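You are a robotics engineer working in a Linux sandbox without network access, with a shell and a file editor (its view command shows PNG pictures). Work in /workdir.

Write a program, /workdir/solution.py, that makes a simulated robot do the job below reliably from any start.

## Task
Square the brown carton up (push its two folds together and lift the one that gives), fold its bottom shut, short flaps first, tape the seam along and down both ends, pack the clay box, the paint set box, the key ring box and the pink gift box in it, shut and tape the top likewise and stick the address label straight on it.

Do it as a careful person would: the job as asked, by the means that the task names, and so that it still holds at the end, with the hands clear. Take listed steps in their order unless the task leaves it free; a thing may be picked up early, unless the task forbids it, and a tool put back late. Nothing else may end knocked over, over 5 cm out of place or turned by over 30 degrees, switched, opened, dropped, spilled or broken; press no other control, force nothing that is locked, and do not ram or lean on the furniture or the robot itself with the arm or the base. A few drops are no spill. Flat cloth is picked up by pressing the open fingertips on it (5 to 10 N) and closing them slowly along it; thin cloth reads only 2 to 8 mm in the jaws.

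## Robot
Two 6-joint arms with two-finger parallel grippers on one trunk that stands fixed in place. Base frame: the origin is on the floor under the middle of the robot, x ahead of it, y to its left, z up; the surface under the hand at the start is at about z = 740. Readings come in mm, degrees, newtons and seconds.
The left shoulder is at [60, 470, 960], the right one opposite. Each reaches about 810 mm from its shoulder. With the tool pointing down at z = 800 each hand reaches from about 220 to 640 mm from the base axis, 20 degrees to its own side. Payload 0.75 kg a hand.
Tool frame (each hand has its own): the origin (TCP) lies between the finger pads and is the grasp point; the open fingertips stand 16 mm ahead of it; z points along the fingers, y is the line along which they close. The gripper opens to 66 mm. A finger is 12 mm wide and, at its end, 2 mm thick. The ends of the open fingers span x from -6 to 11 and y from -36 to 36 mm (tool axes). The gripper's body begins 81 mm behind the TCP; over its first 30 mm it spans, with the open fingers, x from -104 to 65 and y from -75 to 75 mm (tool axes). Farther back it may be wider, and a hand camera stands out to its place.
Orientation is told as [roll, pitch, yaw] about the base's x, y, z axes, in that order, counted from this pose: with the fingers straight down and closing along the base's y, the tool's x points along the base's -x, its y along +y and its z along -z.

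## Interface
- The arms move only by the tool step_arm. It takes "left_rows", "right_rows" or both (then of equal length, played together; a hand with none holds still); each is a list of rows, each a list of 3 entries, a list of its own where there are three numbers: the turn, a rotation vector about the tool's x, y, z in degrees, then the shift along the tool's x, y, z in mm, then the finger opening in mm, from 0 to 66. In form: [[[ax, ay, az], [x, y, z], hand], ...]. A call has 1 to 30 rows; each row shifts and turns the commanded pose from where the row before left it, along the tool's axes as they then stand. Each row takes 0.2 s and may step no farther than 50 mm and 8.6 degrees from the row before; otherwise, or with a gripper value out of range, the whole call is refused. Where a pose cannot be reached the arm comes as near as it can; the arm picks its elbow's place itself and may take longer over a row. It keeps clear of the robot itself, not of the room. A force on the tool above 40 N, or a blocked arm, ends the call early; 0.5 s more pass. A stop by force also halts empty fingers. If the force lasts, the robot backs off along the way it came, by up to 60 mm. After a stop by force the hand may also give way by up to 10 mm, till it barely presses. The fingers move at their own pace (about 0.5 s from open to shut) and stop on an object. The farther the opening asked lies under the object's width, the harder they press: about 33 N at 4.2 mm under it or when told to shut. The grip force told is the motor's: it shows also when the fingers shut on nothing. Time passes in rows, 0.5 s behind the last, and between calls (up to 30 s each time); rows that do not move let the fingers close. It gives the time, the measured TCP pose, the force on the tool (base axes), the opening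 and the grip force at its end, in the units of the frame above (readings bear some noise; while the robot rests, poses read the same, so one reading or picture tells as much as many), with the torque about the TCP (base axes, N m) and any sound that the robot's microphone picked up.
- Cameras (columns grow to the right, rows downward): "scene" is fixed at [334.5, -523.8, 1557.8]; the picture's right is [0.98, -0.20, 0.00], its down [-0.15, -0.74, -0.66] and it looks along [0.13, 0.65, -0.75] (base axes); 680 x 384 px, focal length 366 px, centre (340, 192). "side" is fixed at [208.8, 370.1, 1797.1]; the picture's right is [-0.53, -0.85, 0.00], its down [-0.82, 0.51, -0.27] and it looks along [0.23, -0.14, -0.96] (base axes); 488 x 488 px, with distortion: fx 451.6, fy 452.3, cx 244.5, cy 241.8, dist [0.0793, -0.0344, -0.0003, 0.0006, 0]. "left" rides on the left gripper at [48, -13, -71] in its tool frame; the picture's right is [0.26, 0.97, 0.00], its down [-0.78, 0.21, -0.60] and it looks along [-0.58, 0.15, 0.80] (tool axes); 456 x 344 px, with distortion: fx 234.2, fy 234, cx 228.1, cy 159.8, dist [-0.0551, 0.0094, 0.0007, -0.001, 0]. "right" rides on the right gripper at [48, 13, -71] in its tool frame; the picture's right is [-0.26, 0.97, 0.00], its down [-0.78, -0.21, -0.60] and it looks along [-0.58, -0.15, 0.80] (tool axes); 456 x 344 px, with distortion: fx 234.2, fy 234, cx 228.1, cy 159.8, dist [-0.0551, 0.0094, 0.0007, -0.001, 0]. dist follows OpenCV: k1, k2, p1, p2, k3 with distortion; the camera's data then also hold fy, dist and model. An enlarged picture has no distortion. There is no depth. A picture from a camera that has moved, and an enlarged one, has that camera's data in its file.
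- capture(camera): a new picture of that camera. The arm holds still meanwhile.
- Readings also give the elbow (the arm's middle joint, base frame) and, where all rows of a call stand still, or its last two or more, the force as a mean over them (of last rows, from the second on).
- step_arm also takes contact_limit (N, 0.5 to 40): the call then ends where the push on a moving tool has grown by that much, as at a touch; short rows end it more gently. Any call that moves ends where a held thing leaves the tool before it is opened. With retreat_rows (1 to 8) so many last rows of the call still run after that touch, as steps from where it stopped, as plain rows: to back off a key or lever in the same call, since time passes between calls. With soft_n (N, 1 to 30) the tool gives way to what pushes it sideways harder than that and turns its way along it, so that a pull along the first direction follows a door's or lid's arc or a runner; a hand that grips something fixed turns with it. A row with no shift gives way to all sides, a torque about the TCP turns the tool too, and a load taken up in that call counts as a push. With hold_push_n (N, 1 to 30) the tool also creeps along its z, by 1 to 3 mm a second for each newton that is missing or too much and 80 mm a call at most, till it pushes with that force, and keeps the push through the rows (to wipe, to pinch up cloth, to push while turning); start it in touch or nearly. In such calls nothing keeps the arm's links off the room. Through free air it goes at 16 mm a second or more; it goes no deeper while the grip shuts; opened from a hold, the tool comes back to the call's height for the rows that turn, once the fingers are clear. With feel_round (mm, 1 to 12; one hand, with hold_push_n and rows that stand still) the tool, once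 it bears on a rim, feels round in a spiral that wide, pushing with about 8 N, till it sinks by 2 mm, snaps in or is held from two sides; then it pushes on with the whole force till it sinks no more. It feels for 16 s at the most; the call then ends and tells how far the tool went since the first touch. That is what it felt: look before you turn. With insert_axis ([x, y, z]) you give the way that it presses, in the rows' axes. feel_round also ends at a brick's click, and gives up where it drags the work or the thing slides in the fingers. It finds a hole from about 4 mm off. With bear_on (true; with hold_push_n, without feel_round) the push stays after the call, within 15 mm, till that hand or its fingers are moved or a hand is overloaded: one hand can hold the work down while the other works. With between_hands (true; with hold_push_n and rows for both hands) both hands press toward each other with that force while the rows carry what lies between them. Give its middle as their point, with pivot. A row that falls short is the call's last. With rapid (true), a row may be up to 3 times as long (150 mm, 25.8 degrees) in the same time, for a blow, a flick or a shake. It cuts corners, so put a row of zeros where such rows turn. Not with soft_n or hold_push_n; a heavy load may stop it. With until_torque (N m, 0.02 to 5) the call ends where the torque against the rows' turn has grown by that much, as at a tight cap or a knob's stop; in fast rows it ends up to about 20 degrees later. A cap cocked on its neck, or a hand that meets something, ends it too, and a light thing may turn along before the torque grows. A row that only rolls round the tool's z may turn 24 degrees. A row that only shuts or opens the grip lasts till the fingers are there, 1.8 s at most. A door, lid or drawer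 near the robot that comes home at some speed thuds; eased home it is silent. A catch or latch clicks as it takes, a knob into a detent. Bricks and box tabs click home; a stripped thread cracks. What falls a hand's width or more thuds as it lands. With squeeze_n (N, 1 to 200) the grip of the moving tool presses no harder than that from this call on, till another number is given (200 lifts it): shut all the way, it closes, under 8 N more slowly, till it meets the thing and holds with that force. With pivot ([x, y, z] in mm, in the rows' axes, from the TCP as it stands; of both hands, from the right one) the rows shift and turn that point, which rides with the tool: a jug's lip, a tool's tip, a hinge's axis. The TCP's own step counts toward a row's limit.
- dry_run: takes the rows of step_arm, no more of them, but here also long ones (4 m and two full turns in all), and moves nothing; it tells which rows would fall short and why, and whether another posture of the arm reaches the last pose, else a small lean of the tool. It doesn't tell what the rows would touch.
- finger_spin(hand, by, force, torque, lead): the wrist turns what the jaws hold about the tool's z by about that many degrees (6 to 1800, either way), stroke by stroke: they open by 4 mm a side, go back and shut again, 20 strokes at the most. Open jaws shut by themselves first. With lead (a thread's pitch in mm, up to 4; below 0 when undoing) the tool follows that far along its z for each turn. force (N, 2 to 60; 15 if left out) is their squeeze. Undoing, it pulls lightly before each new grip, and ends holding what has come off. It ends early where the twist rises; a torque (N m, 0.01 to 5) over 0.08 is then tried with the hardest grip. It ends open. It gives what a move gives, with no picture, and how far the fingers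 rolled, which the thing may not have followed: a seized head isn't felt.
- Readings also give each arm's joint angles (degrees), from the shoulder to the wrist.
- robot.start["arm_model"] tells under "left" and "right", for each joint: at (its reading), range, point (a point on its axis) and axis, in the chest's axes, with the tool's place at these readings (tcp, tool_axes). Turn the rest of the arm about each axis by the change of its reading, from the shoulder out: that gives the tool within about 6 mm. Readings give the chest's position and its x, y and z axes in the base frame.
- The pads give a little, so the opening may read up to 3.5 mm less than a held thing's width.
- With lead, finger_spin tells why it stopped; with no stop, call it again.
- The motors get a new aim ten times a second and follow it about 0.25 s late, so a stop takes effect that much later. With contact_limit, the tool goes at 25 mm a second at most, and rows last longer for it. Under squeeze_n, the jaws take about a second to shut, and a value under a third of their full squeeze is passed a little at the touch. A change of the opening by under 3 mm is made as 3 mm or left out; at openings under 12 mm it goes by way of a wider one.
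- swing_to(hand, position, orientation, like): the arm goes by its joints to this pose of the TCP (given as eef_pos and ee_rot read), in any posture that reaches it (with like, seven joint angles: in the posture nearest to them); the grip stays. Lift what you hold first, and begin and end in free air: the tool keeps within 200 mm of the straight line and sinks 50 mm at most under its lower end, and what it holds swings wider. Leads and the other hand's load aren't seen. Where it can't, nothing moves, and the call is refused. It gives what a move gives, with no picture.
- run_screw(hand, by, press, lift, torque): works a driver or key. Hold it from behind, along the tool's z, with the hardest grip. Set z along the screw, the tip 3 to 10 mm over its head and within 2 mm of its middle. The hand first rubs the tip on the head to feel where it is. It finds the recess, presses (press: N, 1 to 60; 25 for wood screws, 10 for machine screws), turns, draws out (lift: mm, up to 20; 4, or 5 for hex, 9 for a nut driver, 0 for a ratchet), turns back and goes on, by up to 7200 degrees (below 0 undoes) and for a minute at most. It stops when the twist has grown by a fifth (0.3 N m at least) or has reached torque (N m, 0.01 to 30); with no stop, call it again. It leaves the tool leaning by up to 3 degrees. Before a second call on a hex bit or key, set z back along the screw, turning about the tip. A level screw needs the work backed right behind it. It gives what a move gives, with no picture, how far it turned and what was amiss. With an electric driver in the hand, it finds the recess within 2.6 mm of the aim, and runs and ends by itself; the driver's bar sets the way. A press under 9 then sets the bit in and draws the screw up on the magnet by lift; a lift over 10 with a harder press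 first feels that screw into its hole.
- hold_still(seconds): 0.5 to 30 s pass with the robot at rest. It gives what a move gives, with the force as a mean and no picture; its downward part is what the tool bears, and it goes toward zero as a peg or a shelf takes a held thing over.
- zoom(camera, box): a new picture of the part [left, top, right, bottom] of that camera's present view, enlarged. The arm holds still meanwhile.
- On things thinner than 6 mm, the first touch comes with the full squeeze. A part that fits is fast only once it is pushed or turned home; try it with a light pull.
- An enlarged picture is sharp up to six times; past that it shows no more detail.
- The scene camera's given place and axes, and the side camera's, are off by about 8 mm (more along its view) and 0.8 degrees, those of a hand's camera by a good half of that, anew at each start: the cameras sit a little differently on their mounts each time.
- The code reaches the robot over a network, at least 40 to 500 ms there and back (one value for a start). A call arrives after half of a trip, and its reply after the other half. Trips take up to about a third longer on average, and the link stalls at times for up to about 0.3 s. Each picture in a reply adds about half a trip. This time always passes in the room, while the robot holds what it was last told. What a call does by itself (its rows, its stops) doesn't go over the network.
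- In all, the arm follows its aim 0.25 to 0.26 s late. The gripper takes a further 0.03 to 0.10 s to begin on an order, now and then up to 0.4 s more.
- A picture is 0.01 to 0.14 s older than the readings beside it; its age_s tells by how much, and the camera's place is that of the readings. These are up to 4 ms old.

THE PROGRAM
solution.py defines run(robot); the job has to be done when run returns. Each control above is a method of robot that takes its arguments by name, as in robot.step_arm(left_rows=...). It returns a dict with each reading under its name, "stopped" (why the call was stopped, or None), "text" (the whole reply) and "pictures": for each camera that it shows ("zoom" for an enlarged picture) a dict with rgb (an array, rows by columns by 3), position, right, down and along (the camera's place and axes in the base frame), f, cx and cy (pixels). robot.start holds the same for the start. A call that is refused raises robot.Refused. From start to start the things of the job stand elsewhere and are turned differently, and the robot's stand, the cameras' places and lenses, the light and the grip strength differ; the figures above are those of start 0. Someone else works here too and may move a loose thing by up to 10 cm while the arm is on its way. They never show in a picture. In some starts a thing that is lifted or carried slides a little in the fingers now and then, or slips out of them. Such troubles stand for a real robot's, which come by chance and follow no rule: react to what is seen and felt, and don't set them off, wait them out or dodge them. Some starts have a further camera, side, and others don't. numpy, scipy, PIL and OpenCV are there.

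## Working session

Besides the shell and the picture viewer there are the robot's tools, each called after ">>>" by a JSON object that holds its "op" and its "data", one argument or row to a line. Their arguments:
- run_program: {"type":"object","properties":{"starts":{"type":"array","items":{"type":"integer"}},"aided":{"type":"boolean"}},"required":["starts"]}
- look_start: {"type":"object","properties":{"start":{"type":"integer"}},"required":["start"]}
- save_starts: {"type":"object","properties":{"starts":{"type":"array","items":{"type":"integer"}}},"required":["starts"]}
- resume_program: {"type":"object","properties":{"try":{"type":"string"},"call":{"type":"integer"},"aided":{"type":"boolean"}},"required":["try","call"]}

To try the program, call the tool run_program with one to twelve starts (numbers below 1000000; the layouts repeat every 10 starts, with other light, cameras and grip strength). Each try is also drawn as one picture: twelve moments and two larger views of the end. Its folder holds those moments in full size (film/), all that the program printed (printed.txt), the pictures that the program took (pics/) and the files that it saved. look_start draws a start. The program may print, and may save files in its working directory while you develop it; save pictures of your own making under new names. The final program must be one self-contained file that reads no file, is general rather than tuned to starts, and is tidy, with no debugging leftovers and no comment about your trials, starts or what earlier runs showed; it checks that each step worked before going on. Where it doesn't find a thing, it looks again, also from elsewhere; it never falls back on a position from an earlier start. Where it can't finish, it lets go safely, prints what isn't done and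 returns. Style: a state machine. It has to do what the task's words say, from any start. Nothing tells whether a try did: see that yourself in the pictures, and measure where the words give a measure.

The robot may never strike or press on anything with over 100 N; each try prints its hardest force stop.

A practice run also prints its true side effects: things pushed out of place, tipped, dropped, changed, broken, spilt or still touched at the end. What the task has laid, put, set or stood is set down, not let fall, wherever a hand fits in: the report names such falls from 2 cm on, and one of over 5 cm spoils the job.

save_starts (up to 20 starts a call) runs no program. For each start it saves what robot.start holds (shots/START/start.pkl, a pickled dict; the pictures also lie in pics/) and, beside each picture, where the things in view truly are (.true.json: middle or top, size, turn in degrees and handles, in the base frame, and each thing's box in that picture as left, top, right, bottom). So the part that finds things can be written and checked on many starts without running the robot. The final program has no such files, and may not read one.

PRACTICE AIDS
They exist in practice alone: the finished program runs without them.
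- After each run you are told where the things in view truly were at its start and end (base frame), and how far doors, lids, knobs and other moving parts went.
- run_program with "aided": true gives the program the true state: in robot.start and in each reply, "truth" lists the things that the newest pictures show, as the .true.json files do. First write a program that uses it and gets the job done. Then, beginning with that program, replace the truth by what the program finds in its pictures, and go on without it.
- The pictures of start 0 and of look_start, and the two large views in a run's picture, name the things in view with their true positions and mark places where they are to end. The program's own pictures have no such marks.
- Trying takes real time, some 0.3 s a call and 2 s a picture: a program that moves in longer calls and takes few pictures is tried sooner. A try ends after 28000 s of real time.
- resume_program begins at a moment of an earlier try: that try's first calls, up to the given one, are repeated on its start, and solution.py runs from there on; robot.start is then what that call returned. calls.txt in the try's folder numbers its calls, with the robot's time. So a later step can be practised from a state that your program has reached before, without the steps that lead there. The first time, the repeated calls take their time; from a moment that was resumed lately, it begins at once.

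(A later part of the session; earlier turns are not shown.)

```bash
cd /workdir; sed -n 268,500p dev/src/g_job.py
```

```text
    def taping_place(self):
        """Where the right arm stretches alike to both ends, so far from the label feeder that the gun's roll passes it."""
        for shift in range(0, 40, 3):
            along = vec(-.8, .6) * (5 + shift / 2) * (self.carton.stance == UPRIGHT)
            x, y = vec(max(420, self.front + 68), self.place[LABEL][1] + 218 + shift) + along
            place = Carton(self.carton.stance, x, y, 141 + shift / 16, *self.carton.numbers[3:])
            if self.obstacles[LABEL].distance(place.point(np.arange(-260, -110, 5)[:, None], 0, place.top - 60)).min() > 36:
                break
        return place

    def crease(self):
        """Fold both short flaps right against their walls, so that they stay flat, and carry the carton to the tape."""
        carton, goal = self.carton, self.taping_place()
        for side, pose in zip(SIDES, straddlers(carton, -52, -55)):
            self.go(side, raised(side, pose, 50))
        way = ((-48, -55), (-38, -55), (-10, -48), (6, -30), (9, 0), (9, 32))
        self.move_both(*[straddlers(carton, inside, depth) for inside, depth in way], step=9)
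        self.move_both(*[straddlers(carton, 4, 32, 0)] * 4)
        check(all(4.5 < arm.opening < 14 for arm in self.arm.values()), 'a short flap is not folded against its wall')
        self.move_both(*[straddlers(carton.toward(goal, k), 4, 32 - 4 * (k < 1), 0) for k in np.linspace(0, 1, 9)],
                       step=9, turn=3)
        out = straddlers(goal, 9, -10)
        self.move_both(*[straddlers(goal, 9, 32)] * 3, out, [raised(*hand, 80, 20) for hand in zip(SIDES, out)], step=12)
        self.expect(goal.folded(100, carton.flaps[1], 100, carton.flaps[3]))
        return self.shut

    def take_between_hands(self, z, turn):
        carton = self.carton
        for side, pose, bent in zip(SIDES, flippers(carton, z + 28, turn, 25, 45, 0), (1, -1)):
            self.go(side, pose, bent)
        self.move_both(flippers(carton, z + 4, turn, 28, 25, 0), flippers(carton, z, turn, 28, 3, 0), step=6)
        self.move_both(flippers(carton, z, turn, 28, 0, 4), flippers(carton, z, turn, 28), step=2)

    def release_between_hands(self, z):
        carton = self.carton
        self.move_both(flippers(carton, z, 180, 27, 2, 0), flippers(carton, z + 13, 180, 27, 30, 0), step=5)
        self.move_both(flippers(carton, z + 80, 180, 20, 60, 0))

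    def realign(self):
        """Slide a half-shut carton that has been pushed away back to the tape."""
        goal, z = self.taping_place(), max(TABLE + 79, WAIST[self.carton.stance] - 20)
        self.take_between_hands(z, 180)
        self.move_both(flippers(goal, z + 3, 180, 28), flippers(goal, z, 180, 28), step=5, turn=1.5)
        self.expect(goal)
        self.release_between_hands(z)
        return self.shut

    def fold_long_flaps(self):
        """Both flaps go down at once, so that the pushes cancel; if one is far ahead, it goes first and is leant on."""
        carton, firsts = self.carton, dict(zip(SIDES, self.carton.flaps[1::2]))

        def hand(side, share, off=-2):
            turned = (92 - firsts[side]) * share
            angle = firsts[side] + turned
            if carton.stance == UPTURNED and abs(firsts[side]) < 15:
                radius, push = np.interp(angle, (55, 90), (59, 50)), min(FIRST_FOLD_PUSH, 2 + .6 * turned)
            else:
                radius = np.interp(angle, (-55, -24, 90), (65, 54, 50))
                push = min(FOLD_PUSH, 1 + turned / 10) + 5 * ramp(angle, 84, 92)
            return folder(carton, side, angle, radius, off, push * (off < 0))

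        ready = [folder(carton, side, first - 17, 88) if first < -25 else folder(carton, side, first, 66, 24)
                 for side, first in firsts.items()]
        for side, pose in zip(SIDES, ready):
            self.go(side, raised(side, pose, 50, 12))
        self.move_both(ready, step=12)
        self.move_both([hand(side, 0, 4) for side in SIDES], step=6)
        behind, ahead = sorted(SIDES, key=firsts.get)
        shares = np.linspace(0, 1, 4 + max(0, int(92 - firsts[behind]) // 4))[1:]
        if firsts[ahead] - firsts[behind] < 25:
            self.move_both(*[[hand(side, share) for side in SIDES] for share in shares])
        else:
            self.move(ahead, *[hand(ahead, share) for share in shares], folder(carton, ahead, 92, 50, -2, 24))
            self.move(behind, *[hand(behind, share) for share in shares])
            self.move_both([hand(side, 1) for side in SIDES])
        for side, arm in self.arm.items():
            lag = (arm.pose.p - arm.aim.p) @ carton.w * -MIRROR[side]
            check(arm.point(TIP)[2] < carton.top + 9 and -22 < lag < 14, 'the long flaps do not go down')

    def shut(self):
        """Fold both long flaps down, and hand them over to the left hand alone."""
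        angles, ends = (-58, -22, 14, 48), vec((250,), (-150,))
        carton = self.see_carton(*[self.carton.folded(100, back, 100, front) for back in angles for front in angles])
        if norm(carton.point(ends, 0, 0) - self.taping_place().point(ends, 0, 0), axis=1).max() > 24:
            return self.realign if min(carton.flaps) > -25 else self.crease
        self.fold_long_flaps()
        self.move(LEFT, *[folder(carton, LEFT, angle) for angle in range(85, 10, -10)])
        self.shift(LEFT, carton.w * 20 + Z * 35)
        self.expect(carton.folded(100, 42, 100, 90))
        carton = self.see_carton(carton.folded(100, 0, 100, 90), carton.folded(100, -50, 100, 90), sides=(LEFT,))
        check(carton.flaps[1] > 20 and carton.flaps[3] > 70, 'a long flap has not folded')
        self.go(LEFT, seam_holder(carton, 32, 88))
        self.move(LEFT, seam_holder(carton, 32, 43), seam_holder(carton, 10, 24, 5), seam_holder(carton, 0, 6, 9),
                  seam_holder(carton, 0, 2, 24), step=6)
        self.shift(RIGHT, ZERO, Z * 40 - carton.w * 60)
        self.expect(carton.folded(100, 90, 100, 90))
        check(self.left.point(TIP)[2] < carton.top + 8, 'the long flaps are not held shut')
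        return self.fetch_gun

    # ---- taping

    def hold_gun(self, grasp):
        self.grasp, arm = grasp, self.right
        arm.spot, arm.load = grasp.point(ROLLER), (GUN_MASS, grasp.point(GUN_CENTRE))
        arm.held = np.column_stack([grasp.point(GUN_BALLS[:, :3]), GUN_BALLS[:, 3]])

    def roll(self, *stops, step=6, turn=2.5):
        self.move(RIGHT, *[taping(self.carton, self.grasp, *stop) for stop in stops], step=step, turn=turn)
        check(16 < self.right.opening < 32, 'the tape gun has left the hand')

    def roller_height(self):
        return self.right.point(self.right.spot)[2] - self.carton.top

    def see_grasp(self, view, under_way=True):
        """Measure how the gun sits in the hand: much as before, unless it has slipped.

        Once taping is under way, the tape at the roller hides how far the gun has slid."""
        hand, before, slide = self.right.pose, self.grasp._replace(give=0), .1 if under_way else 8

        def model(x):
            gun = Grasp(*x).gun
            return posed(HANDLE_AND_TAPE, hand.p + hand.R @ gun.p, hand.R @ gun.R)

        def fitted(start, sink):
            return fit([view], model, start, (5.5, slide, sink, .1), amber, (45, 28, 16, 9, 5, 3, 3), step=4)

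        result = fitted(before, slide / 2)
        if result.share < .5:
            slipped = [fitted(before._replace(slant=slant, deep=deep), 6) for slant in (75, 90) for deep in (-11, 8)]
            result = max(result, *slipped, key=lambda other: other.share + .12 * (other is result))
        check(result.share > .35, 'the tape gun is not to be seen in the hand')
        self.hold_gun(Grasp(*result.x[:3]))

    def see_seam(self, first=-100):
        """Find the dark line between the flaps in a picture of the left hand, which looks along it."""
        view, carton = self.picture(LEFT), self.carton
        s, w = first + np.arange(0, 121, 6.), np.arange(-30, 30.1, .5)
        light = view.sample(brightness, view.project(carton.point(s[:, None, None], w[:, None], carton.top)))
        light = np.nan_to_num(light, nan=255) / np.median(np.nan_to_num(light, nan=255), 1)[:, None]
        dark = light.min(1) < .75
        if dark.sum() > 10:
            line, misses = np.polyfit(s[dark], w[light.argmin(1)][dark], 1, full=True)[:2]
            if misses < dark.sum():
                self.expect(Carton(carton.stance, *carton.point(0, line[1], 0)[:2],
                                   carton.heading - heading((1, line[0])), *carton.numbers[3:]))
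        return view

    def gun_path(self, place, grasp, lift):
        """The way to rear the gun up, from the heading nearest to its own with which the wrist can take it."""
        for yaw in np.arange(place[2], place[2] - 25, -1):
            path = propping((*place[:2], yaw), self.home, grasp, lift)
            if all(self.right.postures(pose, 1, 4) for pose in path):
                return path
        raise Unreachable('the hand cannot turn to the tape gun')

    def fetch_gun(self):
        self.find(GUN, RIGHT, self.place[GUN], 130)
        path = self.gun_path(self.place[GUN], PICK, 1)
        pick = path[0].having(jaw=44)
        check(clearance(pick, [self.obstacles[LABEL]]) > -2, 'the tape gun lies too near the label feeder')
        self.go(RIGHT, pick.shifted(Z * 70))
        self.move(RIGHT, pick, step=8)
        self.settle(RIGHT)
        self.grip(RIGHT, 0)
        check(18 < self.right.opening < 25, 'the handle is not between the fingers')
        del self.obstacles[GUN]
        self.right.load = (.4, NIP)
        self.move(RIGHT, *path[1:], step=12)
        self.hold_gun(Grasp())
        self.shift(RIGHT, Z * 60, step=12)
        self.play({RIGHT: joint_path(self.right, [self.right.posture, GUN_UP, GATES[1]], 0, 30, 5)})
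        self.swing(RIGHT, GATES[-1])
        return self.tape_first_end

    def carry_gun(self, *stop):
        q = self.right.solve(taping(self.carton, self.grasp, *stop), GATES[-1])
        self.play({RIGHT: joint_path(self.right, [self.right.posture, q], 0, 30, 5)})

    def press_wall(self, end, first, last):
        """Press the tape on to an end wall at spots from the first height and lean to the last, zigzag over its middle."""
        inward, s, sag, rips = -self.carton.t * end, 124, 0, np.zeros(8, bool)
        spots = np.column_stack([np.linspace(first, last, 6), np.tile((5, -5), 3) + end + 1])
        between = (spots[3:5] + spots[4:]) / 2

        def press(*stops, step=3):
            self.roll(*[((s + off) * end, height + sag, lean * end, inward * push, 0, aside) for off, push in stops],
                      step=step, turn=2)
            rips[i] |= self.heard('rip')
            self.hold_gun(self.grasp._replace(give=-end * np.interp(self.right.opening - self.snug, *GIVING)))

        i, height, lean, aside = 0, *first, 0
        press((19, 0), step=8)
        for i, (height, lean, aside) in enumerate([*spots, *between]):
            if i >= len(spots) and rips[3:].any():
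                break
            press((6, 0), (1, 2))
            for _ in range(5):
                sag = np.clip(sag - .6 * (self.roller_height() - height), -10, 12)
                press((0, WALL_PUSH))
                lacking = WALL_PUSH - self.right.pressing(inward)
                s = np.clip(s - 1.5 * lacking, 116, 132)
                if lacking < .5 and abs(self.roller_height() - height) < 4:
                    break
            self.shift(RIGHT, -inward * 6)
        self.shift(RIGHT, Z * 4 - inward * 8)
        self.hold_gun(self.grasp._replace(give=0))
        check(rips.any() or self.carton.stance in self.taped, 'no tape came off on an end wall')

    def rear_gun(self):
        """Bring the gun upright from the first end. So far out the arm can only just lift it, but each try draws it in."""
        elbow = self.right.q[2]
        try:
            self.roll((-140, 14, -50, ZERO, -6), step=3)
            self.roll((-135, 32, -25, ZERO, -10), (-110, 34, 0, ZERO, -10))
        except Stopped:
            check(self.right.q[2] > elbow + .5, 'the arm cannot lift the tape gun')
            return False
        return True

    def tape_first_end(self):
        self.carry_gun(-160, 40, -20)
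        self.snug = self.right.opening
        self.see_grasp(self.see_seam(), under_way=False)
        self.press_wall(-1, (-47, 54), (-13, 62))
        while not self.rear_gun():
            self.move(LEFT, seam_holder(self.carton, 0, 2, 24), step=3)
        return self.tape_seam

    def tape_seam(self):
        self.see_grasp(self.see_seam())
        carton = self.carton
        self.roll((-97, 22, 0), (-97, 9, 0, -Z * 8), step=3)
        height = self.roller_height()
```

```bash
cd /workdir; cat dev/src/b_arm.py; ls runs/121_start99; grep -n "STATE" runs/121_start99/log.txt | sed -n 15,60p
```

```text
# ----------------------------------------------------------------------------------------------------- control

SOFTNESS = vec(.75, .17, .11, .5, .4, 4.)  # degrees that a joint gives per N m
STICTION = vec(.08, .72, .28, .08, .14, .12)  # degrees that a moving joint trails its command
STAND_EDGE, WRIST_FLOOR = 255, 903.5  # behind this x, the robot takes its wrists no lower than this z
NO_LOAD, EMPTY = (0., ZERO), np.zeros((0, 4))


class Arm:
    """One arm in true coordinates. Its commands lead the aim by what weight, push and friction will take away."""

    def __init__(self, side, reply):
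        self.side = side
        self.offset = np.zeros(6)  # true joint angles less the readings
        self.seat = np.zeros(6)  # how far its base is turned and shifted
        self.load = NO_LOAD  # kg, and its centre in the tool frame
        self.spot = TIP  # where the push acts, tool frame
        self.held = EMPTY  # balls round what the hand carries, tool frame
        self.jaw = 66.
        self.read(reply)
        self.adopt()

    def read(self, reply):
        self.reading = np.delete(np.array(reply[self.side + '_joint angles'], float), 2)
        self.opening = reply[self.side + '_opening']

    @property
    def q(self):
        return self.reading + self.offset

    @property
    def pose(self):
        return self.at(self.q)

    @property
    def has_dropped(self):
        return len(self.held) and self.opening < 15

    def at(self, q):
        return seated(self.side, forward(self.side, q), self.seat)

    def point(self, spot):
        return self.pose.p + self.pose.R @ spot

    def adopt(self):
        """Take the place where the arm is for its aim; its command is then known only roughly."""
        self.posture, self.way, self.bias = self.q, np.zeros(6), np.zeros(6)
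        self.aim = self.pose.having(jaw=self.jaw, push=ZERO)
        self.command, self.adrift = self.lead(), True

    def torques(self):
        axes, elbow, wrist, R = chain(self.side, self.posture)
        shoulder, p = SHOULDER[self.side], wrist + R[:, 2] * HAND
        pivots = np.array([shoulder, shoulder, elbow, wrist, wrist, wrist])
        masses = ((.79, shoulder + (elbow - shoulder) * .67, 2), (.32, elbow + (wrist - elbow) * .35, 3),
                  (.41, elbow + (wrist - elbow) * .85, 4), (.665, wrist + R[:, 2] * 90.5, 6),
                  (self.load[0], p + R @ self.load[1], 6))
        torque = -(axes * np.cross(p + R @ self.spot - pivots, self.aim.push)).sum(1)
        for mass, centre, joints in masses:
            torque[:joints] += (axes * np.cross(centre - pivots, -Z * 9.81 * mass)).sum(1)[:joints]
        return torque / 1000

    def lead(self):
        q = self.posture - self.offset - SOFTNESS * self.torques() + STICTION * self.way + self.bias
        pose = forward(self.side, q)
        wrist = pose.p - pose.R[:, 2] * HAND
        return pose.shifted(Z * max(0, WRIST_FLOOR - wrist[2]) * (wrist[0] < STAND_EDGE))

    def pressing(self, way):
        """The force with which the hand presses in a level direction, told by how far the first joint gives."""
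        lever = MIRROR[self.side] * np.cross(self.point(self.spot) - SHOULDER[self.side], way)[2] / 1000
        return self.aim.push @ way - (self.q - self.posture)[0] / SOFTNESS[0] / lever

    def postures(self, pose, bent=None, margin=0):
        return [q for q in inverse(self.side, seated(self.side, pose, self.seat, back=True))
                if joint_margin(q - self.offset) > margin and (bent is None or q[4] * bent > 0)]

    def solve(self, pose, near=None):
        postures = self.postures(pose)
        if not postures:
            raise Unreachable(f'the {self.side} hand cannot reach {pose.p.round()}')
        return nearest(postures, self.posture if near is None else near)

    def check(self, path):
        q = self.posture
        for pose in path:
            q, before = self.solve(pose, q), q
            if np.abs(q - before).max() > 40:
                raise Unreachable(f'the {self.side} wrist would flip at {pose.p.round()}')

    def row(self, pose):
        """The step_arm row that moves the aim on to this pose."""
        q = self.solve(pose)
        self.way = np.clip(self.way + (q - self.posture) / .12, -1, 1)
        self.posture, self.aim, self.jaw = q, pose, pose.jaw
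        old, new = self.command, self.lead()
        turn, shift = rotvec(old.R.T @ new.R), old.R.T @ (new.p - old.p)
        turn *= min(1, 8.5 / (norm(turn) + 1e-9))
        shift *= min(1, 49.5 / (norm(shift) + 1e-9))
        self.command = Pose(old.p + old.R @ shift, old.R @ from_rotvec(turn))
        return [turn.round(4).tolist(), shift.round(3).tolist(), float(pose.jaw)]

    def line(self, poses, step, turn, start=None):
        """Poses, one a row, along straight lines through the given ones."""
        path, a = [], start or self.aim
        for b in poses:
            b = filled(b, a)
            path += between(a, b, rows_between(a, b, step, turn))
            a = b
        return path


def filled(pose, before):
    return pose.having(jaw=before.jaw if pose.jaw is None else pose.jaw,
                       push=before.push if pose.push is None else pose.push)


def rows_between(a, b, step, turn):
    return max(1, math.ceil(max(norm(b.p - a.p) / step, norm(rotvec(b.R @ a.R.T)) / turn, norm(b.push - a.push) / 5)))


def between(a, b, rows):
    v = rotvec(b.R @ a.R.T)
    return [Pose(a.p + (b.p - a.p) * k, from_rotvec(v * k) @ a.R, b.jaw, a.push + (b.push - a.push) * k)
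            for k in np.arange(1, rows + 1) / rows]


class Arms:
    """Both arms, moved through the robot's calls."""

    def __init__(self, robot):
        self.robot = robot
        self.reply = robot.start
        self.arm = {side: Arm(side, robot.start) for side in SIDES}
        self.left, self.right = self.arm[LEFT], self.arm[RIGHT]

    def call(self, name, **arguments):
        try:
            reply = getattr(self.robot, name)(**arguments)
        except self.robot.Refused as refusal:
            reply = self.reply if name == 'hold_still' else self.call('hold_still', seconds=.5)
            reply = {**reply, 'stopped': f'{name} was refused: {refusal}'}
        if 'time_s' in reply:
            self.reply = reply
            for arm in self.arm.values():
                arm.read(reply)
            if reply['stopped'] or 'out of reach' in reply['text']:
                for arm in self.arm.values():
                    arm.adopt()
                raise Stopped(reply['stopped'] or 'out of reach')
        return reply

    def heard(self, sound):
        return any(sound in line.split('heard')[1] for line in self.reply['text'].split('\n') if 'heard' in line)

    def play(self, paths, **options):
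        for side, path in paths.items():
            self.arm[side].check(path)
        count = max(map(len, paths.values()))
        for first in range(0, count, 30):
            rows = range(first, min(count, first + 30))
            self.call('step_arm', **options, **{side + '_rows': [self.arm[side].row(path[min(i, len(path) - 1)])
                                                                for i in rows] for side, path in paths.items()})

    def move(self, side, *poses, step=20, turn=6, **options):
        self.play({side: self.arm[side].line(poses, step, turn)}, **options)

    def move_both(self, *pairs, step=20, turn=6, **options):
        """Both hands pass each pair of poses (left, right) at the same time."""
        paths, last = {LEFT: [], RIGHT: []}, (self.left.aim, self.right.aim)
        for pair in pairs:
            pair = [filled(b, a) for a, b in zip(last, pair)]
            rows = max(rows_between(a, b, step, turn) for a, b in zip(last, pair))
            for side, a, b in zip(SIDES, last, pair):
                paths[side] += between(a, b, rows)
            last = pair
        self.play(paths, **options)

    def shift(self, side, *shifts, **options):
        """Move on by each shift in turn, without pushing."""
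        aim = self.arm[side].aim.having(push=ZERO)
        self.move(side, *[aim.shifted(total) for total in np.cumsum(shifts, 0)], **options)

    def grip(self, side, jaw, **options):
        self.play({side: [self.arm[side].aim.having(jaw=jaw)] * 3}, **options)

    def swing(self, side, q):
        """Go by the joints to a posture. This also tells the robot the whole command anew."""
        arm = self.arm[side]
        arm.way, arm.bias = np.clip((q - arm.q) / 2, -1, 1), np.zeros(6)
        arm.posture, arm.aim = q, arm.at(q).having(jaw=arm.jaw, push=ZERO)
        arm.command = arm.lead()
        rpy = Rotation.from_matrix(arm.command.R @ DOWN).as_euler('xyz', degrees=True)
        self.call('swing_to', hand=side, position=arm.command.p.round(2).tolist(),
                  orientation=rpy.round(3).tolist(), like=np.insert(q - arm.offset, 2, 0).round(1).tolist())
        arm.adrift = False

    def settle(self, *sides, within=1.2):
        """Take up what is left between aim and reading while the hands are in free air."""
        for _ in range(3):
            astray = [self.arm[side] for side in sides if norm(self.arm[side].pose.p - self.arm[side].aim.p) > within]
            if not astray:
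                return
            for arm in astray:
                error = arm.posture - arm.q
                off = np.abs(error) > vec(.08, .1, .1, .25, .25, .5)
                arm.bias[off] += .8 * error[off]
                arm.way[off] = np.sign(error[off])
            self.play({arm.side: [arm.aim] for arm in astray})


calls.txt
ck_102_stand_up_188.8.pkl
ck_111_true_up_217.9.pkl
ck_122_true_up_243.0.pkl
ck_128_crease_247.8.pkl
ck_134_shut_268.0.pkl
ck_154_fetch_gun_310.6.pkl
ck_165_tape_first_end_341.8.pkl
ck_191_tape_seam_386.9.pkl
ck_206_tape_last_end_424.8.pkl
ck_232_return_gun_465.5.pkl
ck_240_inspect_tape_489.6.pkl
ck_254_flip_508.0.pkl
ck_273_spread_554.8.pkl
ck_287_spread_584.4.pkl
ck_293_take_box_589.5.pkl
ck_305_put_box_608.7.pkl
ck_306_recover_608.7.pkl
ck_312_take_box_622.2.pkl
ck_320_recover_632.9.pkl
ck_331_take_box_649.4.pkl
ck_339_recover_659.6.pkl
ck_350_take_box_676.4.pkl
ck_358_recover_686.4.pkl
ck_369_take_box_703.1.pkl
ck_377_recover_713.6.pkl
ck_388_take_box_730.3.pkl
ck_396_recover_740.9.pkl
ck_46_survey_86.3.pkl
ck_62_slide_115.4.pkl
ck_73_slide_136.2.pkl
ck_79_square_140.5.pkl
ck_96_slide_184.6.pkl
film
film.png
log.txt
pics
printed.txt
solution.py
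start.pkl
views.pkl
157:206 STATE tape_last_end t 424.8 tries 0
204:232 STATE return_gun t 465.5 tries 0
212:240 STATE inspect_tape t 489.6 tries 0
218:254 STATE flip t 508.0 tries 0
229:273 STATE spread t 554.8 tries 0
236:287 STATE spread t 584.4 tries 0
239:293 STATE take_box t 589.5 tries 0
250:305 STATE put_box t 608.7 tries 0
254:306 STATE recover t 608.7 tries 0
258:312 STATE take_box t 622.2 tries 0
267:320 STATE recover t 632.9 tries 0
275:331 STATE take_box t 649.4 tries 1
284:339 STATE recover t 659.6 tries 0
292:350 STATE take_box t 676.4 tries 2
301:358 STATE recover t 686.4 tries 0
309:369 STATE take_box t 703.1 tries 3
318:377 STATE recover t 713.6 tries 0
326:388 STATE take_box t 730.3 tries 4
335:396 STATE recover t 740.9 tries 0
```

```bash
cd /workdir; sed -n 236,285p runs/121_start99/log.txt | cut -c1-330; sed -n 296,322p runs/121_start99/calls.txt | cut -c1-250; cat runs/121_start99/printed.txt | tail -12 | cut -c1-300; cat dev/wrap.py dev/wrap2.py
```

```text
287 STATE spread t 584.4 tries 0
293    fit 4 [380.6  28.3 141.1  92.3   1.5 -58.9   0.7 -62.4] doubt [0.3 0.2 0.1 0.3] share 0.75 423
293    truth C[334.0, -34.0, 792.0] y141.0 t90 ftf=-61 Btf=-58 rw=87 Bw=92 lw=87 rbf=108 lbf=108
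293 STATE take_box t 589.5 tries 0
296    fit 1 [344.9 477.5  66.5 748.3] doubt [0.3 0.4 0.4 1.7] share 1.00 120
296    note clay box [344.9 477.5  66.5 748.3] [344.0, 476.0, 765.0] 67.0
298   L1833 l e[-0.7 -1.8 -2.9] o65.5 F[1 0 4] q[136  36]
299    fit 1 [344.6 477.1  66.7 747.2] doubt [0.6 1.1 0.6 0.8] share 0.99 107
300   L1839 l e[-0.8 -0.9 -1.9] o65.5 F[1 0 4] q[137  29]
301   L1840 l e[ 0.7 -0.6  1.4] o65.5 F[ 6 -2 -5] q[138  29]
302   L1840 l e[-1.2  0.6 -1.2] o65.5 F[1 0 3] q[138  29]
303   L1840 l e[2.1 0.2 1.2] o65.5 F[ 0  0 -6] q[137  29]
304   L1841 l e[ 4.  -0.1  1.5] o49.6 F[ 5  0 -1] q[137  29]
305   L1845 l e[-0.6 -0.5 -1.5] o49.6 F[ 0  1 -9] q[135  41]
305 STATE put_box t 608.7 tries 0
306 !! step_arm Stopped stopped in row 18 (left hand): the held thing left the tool; the commanded pose is now the measured one [('l', array([400. ,  53.5, 984.5])), ('r', array([ 329. , -438.8, 1061.4]))]
306   NOTE heard: thud
306 FAILED put_box Stopped('stopped in row 18 (left hand): the held thing left the tool; the commanded pose is now the measured one') 
306 STATE recover t 608.7 tries 0
306    note clay box [400.   53.5  66.5 748.3] [344.0, 476.0, 765.0] 67.0
307   L1966 r e[-0.   0.  -0.5] o65.6 F[2 1 1] q[108  90]
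308   L1966 l e[0. 0. 0.] o20.1 F[1 0 1] q[60 79]
312 STATE take_box t 622.2 tries 0
315    fit 1 [400.3  53.  149.6 747.3] doubt [0.4 0.3 0.5 1.5] share 1.00 120
315    note clay box [400.3  53.  149.6 747.3] [399.0, 53.0, 767.0] -30.0
317   L1833 l e[-4.  -4.9  3.8] o65.6 F[-4  2  4] q[78 50]
318    fit 1 [404.1  54.  149.3 747.2] doubt [0.5 0.3 0.5 0.6] share 1.00 125
319   L1839 l e[ -4.6 -11.9  24.1] o65.8 F[-13  10  26] q[78 47]
320 !! step_arm Stopped stopped in row 1 (left hand): the force on the tool passed its limit at 40 N (the readings are from after the stop); the commanded pose is now the measured one [('l', array([399.1,  39.9, 796.6])), ('r', array([ 331.2, -439.4, 1056.5]))]
320   L1840 l e[0. 0. 0.] o65.8 F[ 2 -4 -1] q[78 47]
320 FAILED take_box Stopped('stopped in row 1 (left hand): the force on the tool passed its limit at 40 N (the readings are from after the stop); the commanded pose is now the measured one') 
320 STATE recover t 632.9 tries 0
321   L1966 r e[0. 0. 0.] o65.6 F[-1  0  0] q[108  89]
322   L1966 l e[0. 0. 0.] o66.0 F[ 0 -2  0] q[78 47]
323   L1966 l e[-0.9  2.  -3.5] o66.0 F[ 1 -2 -5] q[78 49]
324   L1966 l e[ 0.   2.5 -4.1] o66.0 F[  7 -10  -4] q[79 52]
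325   L1966 l e[ 1.1  3.6 -4.4] o66.0 F[ 1 -2 -5] q[78 57]
326   L1966 l e[ 2.1  2.9 -4.7] o66.0 F[ 2 -2 -4] q[77 62]
327   L1966 l e[ 1.8  1.8 -5.2] o66.0 F[ 2 -2 -5] q[75 67]
331 STATE take_box t 649.4 tries 1
334    fit 1 [406.8  49.4 150.7 745.9] doubt [0.4 0.3 0.5 1.7] share 1.00 112
334    note clay box [406.8  49.4 150.7 745.9] [406.0, 50.0, 763.0] -29.0
336   L1833 l e[-4.5 -5.7  4. ] o65.6 F[-1 -2  6] q[76 51]
337    fit 1 [409.7  50.3 150.5 745.2] doubt [0.5 0.4 0.5 0.6] share 1.00 119
338   L1839 l e[ -3.4 -10.3  23.1] o66.0 F[-10   8  26] q[76 48]
339 !! step_arm Stopped stopped in row 1 (left hand): the force on the tool passed its limit at 40 N (the readings are from after the stop); the commanded pose is now the measured one [('l', array([407.4,  37.3, 796.1])), ('r', array([ 329.7, -440. , 1061.8]))]
339   L1840 l e[0. 0. 0.] o66.0 F[ 3 -4  1] q[76 48]
339 FAILED take_box Stopped('stopped in row 1 (left hand): the force on the tool passed its limit at 40 N (the readings are from after the stop); the commanded pose is now the measured one') 
339 STATE recover t 659.6 tries 0
340   L1966 r e[0. 0. 0.] o65.6 F[ 0 -1 -1] q[107  90]
296 596.3 s capture
297 599.3 s step_arm
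298 600.7 s step_arm
299 600.8 s capture
300 602.8 s step_arm
301 603.8 s step_arm
302 604.6 s step_arm
303 605.5 s step_arm
304 606.9 s step_arm
305 608.7 s step_arm
306 613.5 s step_arm
307 614.8 s step_arm
308 616.6 s step_arm
309 617.4 s swing_to
310 620.5 s step_arm
311 621.4 s swing_to
312 622.2 s step_arm
313 623.0 s step_arm
314 625.8 s step_arm
315 626.0 s capture
316 629.5 s step_arm
317 630.9 s step_arm
318 631.0 s capture
319 632.9 s step_arm
320 633.9 s step_arm
321 635.1 s step_arm
322 636.4 s step_arm
put_box: stopped in row 18 (left hand): the held thing left the tool; the commanded pose is now the measured one
take_box: stopped in row 1 (left hand): the force on the tool passed its limit at 40 N (the readings are from after the stop); the commanded pose is now the measured one
take_box: stopped in row 1 (left hand): the force on the tool passed its limit at 40 N (the readings are from after the stop); the commanded pose is now the measured one
take_box: stopped in row 1 (left hand): the force on the tool passed its limit at 40 N (the readings are from after the stop); the commanded pose is now the measured one
take_box: stopped in row 1 (left hand): the force on the tool passed its limit at 40 N (the readings are from after the stop); the commanded pose is now the measured one
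take_box: stopped in row 1 (left hand): the force on the tool passed its limit at 42 N (the readings are from after the stop); the commanded pose is now the measured one
Not done: pack the boxes; shut and tape its top; stick the label on
ended in recover


# ---- development wrapper ----
import pickle, os, sys, glob, time, traceback, io
np.set_printoptions(precision=1, suppress=True, linewidth=220)
class _U(pickle.Unpickler):
    def find_class(s, m, n): return globals()[n] if m == '_sol' else super().find_class(m, n)
import types
_m = types.ModuleType('_sol'); sys.modules['_sol'] = _m
for _k, _v in list(globals().items()):
    if isinstance(_v, (type, types.FunctionType)) and getattr(_v, '__module__', None) == globals().get('__name__', 'builtins') or _k in ('Pose', 'Fit', 'Edges'):
        _v.__module__ = '_sol'; setattr(_m, _k, _v)
_D = dict(n=0, truth={}, seen=[], state='', k=0, t=0)
_log = open('log.txt', 'a')
def log(*a): print(_D['n'], *a, file=_log, flush=True)
_call = Arms.call
def _dev_call(s, name, **kw):
    _D['n'] += 1
    try: r = _call(s, name, **kw)
    except Trouble as e:
        log('!!', name, type(e).__name__, e, [(a.side[0], a.pose.p) for a in s.arm.values()]); _notes(s.reply); raise
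    if 'time_s' in r: _D['t'] = r['time_s']; _notes(r)
    if r.get('pictures'):
        _D['pic'] = list(r['pictures'].values())[0]; _D['seen'] = r.get('truth', [])
        for t in _D['seen']: _D['truth'][t['name']] = t
    return r
def _notes(r):
    for ln in r['text'].split('\n'):
        if not ln.startswith(('left_', 'right_', 'time_s', 'chest', 'stops so far', 'head pan', 'right joints', 'left joints')) and ln != r['stopped']: log('  NOTE', ln[:200])
Arms.call = _dev_call
_prepared = Rig.prepared
def _dev_prepared(s, view):
    v = _prepared(s, view); v.n = _D['n']
    if "pic" in _D and "DRY" not in os.environ:
        p = dict(_D['pic']); p['rgb'] = cv2.imencode('.png', p['rgb'])[1]
        with open('views.pkl', 'ab') as f:
            pickle.dump(dict(n=_D['n'], state=_D['state'], camera=v.camera, pic=p, pose=tuple(v.pose[:2]), blind=cv2.imencode('.png', v.blind)[1], truth=_D['seen'],
                             reply={k: x for k, x in s.reply.items() if k not in ('pictures', 'truth', 'text', 'arm_model')}, tool={h: tuple(a.pose[:2]) for h, a in s.arm.items()}), f)
    return v
Rig.prepared = _dev_prepared
def rep(rig, tag, *hs):
    for h in hs or SIDES:
        a = rig.arm[h]; log(tag, h[0], 'p', a.pose.p, 'err', a.pose.p-a.aim.p, 'F', rig.reply[h+'_force'], 'o', a.opening, 'q', a.q.round())

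# ---- development driver ----
def _cart(c): return np.round(c.numbers, 1)
def _truth(*names):
    out = []
    for t in _D['seen']:
        n = t['name']
        if n == 'brown carton': out.append(f"C{t['centre']} y{t['yaw']} t{t['tilt']}")
        elif n.startswith('brown carton') and t.get('now'): out.append(''.join(w[0] for w in n.replace('back', 'Back').split()[2:])+'=%d' % t['now'])
        elif any(k in n for k in names) and 'centre' in t: out.append(f"{n[:9]}{t['centre']} y{t.get('yaw')} t{t.get('tilt')}")
    return ' '.join(out)
_fit = fit
def fit(views, model, x, *a, **k):
    r = _fit(views, model, x, *a, **k); log('   fit', len(views), r.x[:8], 'doubt', r.doubt[:4], 'share %.2f' % r.share, r.count); return r
_see = Job.see_carton
def _dev_see(s, *a, **k):
    try: return _see(s, *a, **k)
    finally: log('   truth', _truth())
Job.see_carton = _dev_see
_note = Job.note
def _dev_note(s, name, x):
    t = _D['truth'].get({GUN: 'red tape gun', BOARD: 'order ware board'}.get(name, name), {}); log('   note', name, x, t.get('centre'), t.get('yaw')); return _note(s, name, x)
Job.note = _dev_note
_part = Job.part_walls
def _dev_part(s):
    try: _part(s)
    finally: log('   table_error', s.table_error)
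Job.part_walls = _dev_part
_play = Arms.play
SLOW = {}
def _dev_play(s, paths, **k):
    n = SLOW.get(_D['state']); f = sys._getframe(1)
    if n and f.f_code.co_name != 'go_posture' and not k:
        count = max(map(len, paths.values()))
        for i in range(0, count, n):
            _dev_play1(s, {h: p[min(i, len(p)-1):i+n] for h, p in paths.items()})
            for cam in s.fixed: s.picture(cam) if cam == 'scene' else None
            log('      ', _truth()); s.close_ups(s.carton.block.centre+Z*80, 420)
    else: _dev_play1(s, paths, **k)
def _dev_play1(s, paths, **k):
    try: return _play(s, paths, **k)
    finally:
        f = sys._getframe(1); names = []
        while f and f.f_code.co_name not in (_D['state'], 'part_walls', 'press_wall', 'fold_long_flaps'): names.append(f.f_code.co_name); f = f.f_back
        if 'go_posture' not in names:
            log('  L%d' % (f.f_lineno if f else 0), *['%s e%s o%.1f F%s q%s' % (h[0], (s.arm[h].pose.p-s.arm[h].aim.p), s.arm[h].opening, np.round(s.reply[h+'_force']).astype(int), s.arm[h].q[[2, 4]].round().astype(int)) for h in paths])
Arms.play = _dev_play

STATES = 'calibrate survey slide square stand_up true_up crease realign shut fetch_gun tape_first_end tape_seam tape_last_end return_gun inspect_tape flip spread take_box put_box fetch_label see_label lay_label press_label recover'.split()
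_gaps = Job.tape_gaps
def _dev_gaps(s):
    g = _gaps(s); log('   gaps', g); return g
Job.tape_gaps = _dev_gaps
def _save(job, state):
    d = {k: (('M', v.__name__) if isinstance(v, types.MethodType) else v) for k, v in job.__dict__.items() if k not in ('robot', 'reply', 'fixed')}
    pickle.dump((d, state, {k: v for k, v in _D.items() if k != 'pic'}), open('ck_%d_%s_%.1f.pkl' % (_D['n'], state, _D['t']), 'wb'))
def _begin(robot):
    if robot.start.get('time_s', 0) > 0:
        job = Job.__new__(Job); job.robot = robot; job.reply = robot.start; job.__dict__.update({k: v for k, v in Job(type('R', (), dict(start=pickle.load(open(glob.glob('/workdir/runs/*/start.pkl')[0], 'rb'))))).__dict__.items() if k not in ('robot', 'reply')})
        fs = [f for f in sorted(glob.glob('/workdir/runs/*/ck_*_*.pkl'), key=os.path.getmtime) if abs(float(f.split('_')[-1][:-4])-robot.start['time_s']) < 4]
        def _miss(f):
            try: a = pickle.load(open(f, 'rb'))[0]['arm']
            except Exception: return 1e9
            return sum(np.abs(a[h].reading-np.delete(robot.start[h+'_joint angles'], 2)).sum() for h in SIDES)+abs(float(f.split('_')[-1][:-4])-robot.start['time_s'])*.3
        fs = sorted(fs, key=lambda f: -_miss(f))
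        d, state, D = pickle.load(open(fs[-1], 'rb')); _D.update(D); log('resumed', fs[-1])
        job.__dict__.update({k: getattr(job, v[1]) if isinstance(v, tuple) and len(v) == 2 and isinstance(v[0], str) and v[0] == 'M' else v for k, v in d.items()})
        if 'fixed' not in d: job.fixed = {n: View(n, p) for n, p in pickle.load(open(_D['start'], 'rb'))['pictures'].items() if n not in SIDES}
        else: _D['start'] = sorted(glob.glob('/workdir/runs/*_' + os.path.dirname(fs[-1]).split('_')[-1] + '/start.pkl'))[-1]
        if 'packed' in d: job.unpacked = [b for b in BOXES if b not in d['packed']]
        job.state = getattr(job, {'pack': 'take_box'}.get(state, state)); return job
    job = Job(robot); pickle.dump(dict(robot.start), open('start.pkl', 'wb')); _D['start'] = os.path.abspath('start.pkl')
    return job
class _Halt(Exception): pass
def _hook(name):
    f = getattr(Job, name)
    def g(s):
        _D['state'] = name; log('STATE', name, 't', _D['t'], 'tries', s.tries)
        if _D['n']: _save(s, name)
        if name == STOP or (name, s.carton and s.carton.stance) == STOP or _D.get('fails', 0) > MAXFAIL: raise _Halt
        try: return f(s)
        except Exception as e:
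            log('FAILED', name, repr(e), traceback.format_exc().split('\n')[-8:] if not isinstance(e, Trouble) else ''); _D['fails'] = _D.get('fails', 0)+1
            raise
    g.__name__ = name; setattr(Job, name, g)
import re
for _n in STATES: _hook(_n)
MAXFAIL = 3
def run(robot):
    job = _begin(robot); _D['fails'] = 0
    try: job.run()
    except _Halt: pass
    except Exception as e: print('CRASH', repr(e)[:200]); log(traceback.format_exc())
    try:
        for cam in job.fixed: job.picture(cam); log('END', _truth('box', 'label', 'gun'))
        if job.carton: job.close_ups(job.carton.block.centre, 520)
    except Exception as e: log(repr(e))
    print('ended in', _D['state'])
STOP = None
def _true_grasp(s):
    t = _D['truth'].get('red tape gun')
    if not t or 'DRY' in os.environ: return None
    hand = s.right.pose; v = hand.R.T@(vec(*t['centre'])-vec(*t['handles'][0]))
    sl = math.degrees(math.atan2(v[0], v[2])); give = math.degrees(math.atan2(-v[1], math.hypot(v[0], v[2])))-10.25
    G = Grasp(sl, 0, 0, give).gun.R; nip = G.T@(NIP-(hand.R.T@(vec(*t['centre'])-hand.p)-G@vec(48.5, 17, 0)))
    return vec(sl, nip[0], nip[2], give, nip[1])
_see_grasp = Job.see_grasp
def _dev_see_grasp(s, *a, **k):
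    _see_grasp(s, *a, **k); s.picture(RIGHT); t = _true_grasp(s); log('   grasp', np.array(s.grasp), 'true', t, 'o', s.right.opening, 'grip', s.reply['right_grip_force'])
    if TRUE_GRASP and t is not None: s.hold_gun(Grasp(*t[:3]))
Job.see_grasp = _dev_see_grasp
TRUE_GRASP = TRUE_ROLLER = False
_roll = Job.roll
def _dev_roll(s, *a, **k):
    _roll(s, *a, **k); c = s.carton; r = s.right.point(s.right.spot)-c.centre
    rip = 'RIP'*s.heard('rip'); tr = ''; reply = s.reply
    if TRUE_ROLLER and 'DRY' not in os.environ and (norm(s.right.aim.push) > 3 or len(a) > 2):
        s.picture('scene'); t = _true_grasp(s); G = Grasp(*t[:4]); p = s.right.point(G.point(ROLLER)+G.gun.R@(-Y*t[4]))-c.centre
        T = _D['truth']; a_, b_ = (vec(*T['brown carton %s wall' % k]['centre'])-c.centre for k in ('left', 'right'))
        seam = np.interp(p@c.t, (b_@c.t, a_@c.t), (b_@c.w, a_@c.w)); seen = {t['name'] for t in _D['seen']}
        tr = 'TRUE s %.0f w %.0f z %.0f sl %.1f give %.1f slid %.0f' % (p@c.t-(a_+b_)@c.t/2, p@c.w-seam, p[2]-c.top, t[0], t[3], t[1])
        tr += ' seam %.0f,%.0f ds %.0f' % (b_@c.w, a_@c.w, (a_+b_)@c.t/2)+''.join(' !'+k[-9:-5] for k in ('red tape gun', 'brown carton left wall', 'brown carton right wall') if k not in seen)
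    s.reply = reply
    if 'DRY' not in os.environ: log('      roller s %.0f w %.0f z %.0f' % (r@c.t, r@c.w, r[2]-c.top), 'aim', np.array(a[-1][:3], float), 'push %.1f F %.1f' % (norm(s.right.aim.push), abs(s.right.pressing(c.t))), 'give %.1f' % s.grasp.give, 'dq', (s.right.q-s.right.posture)[[0, 1, 5]], 'o', s.right.opening, tr, rip)
Job.roll = _dev_roll
```

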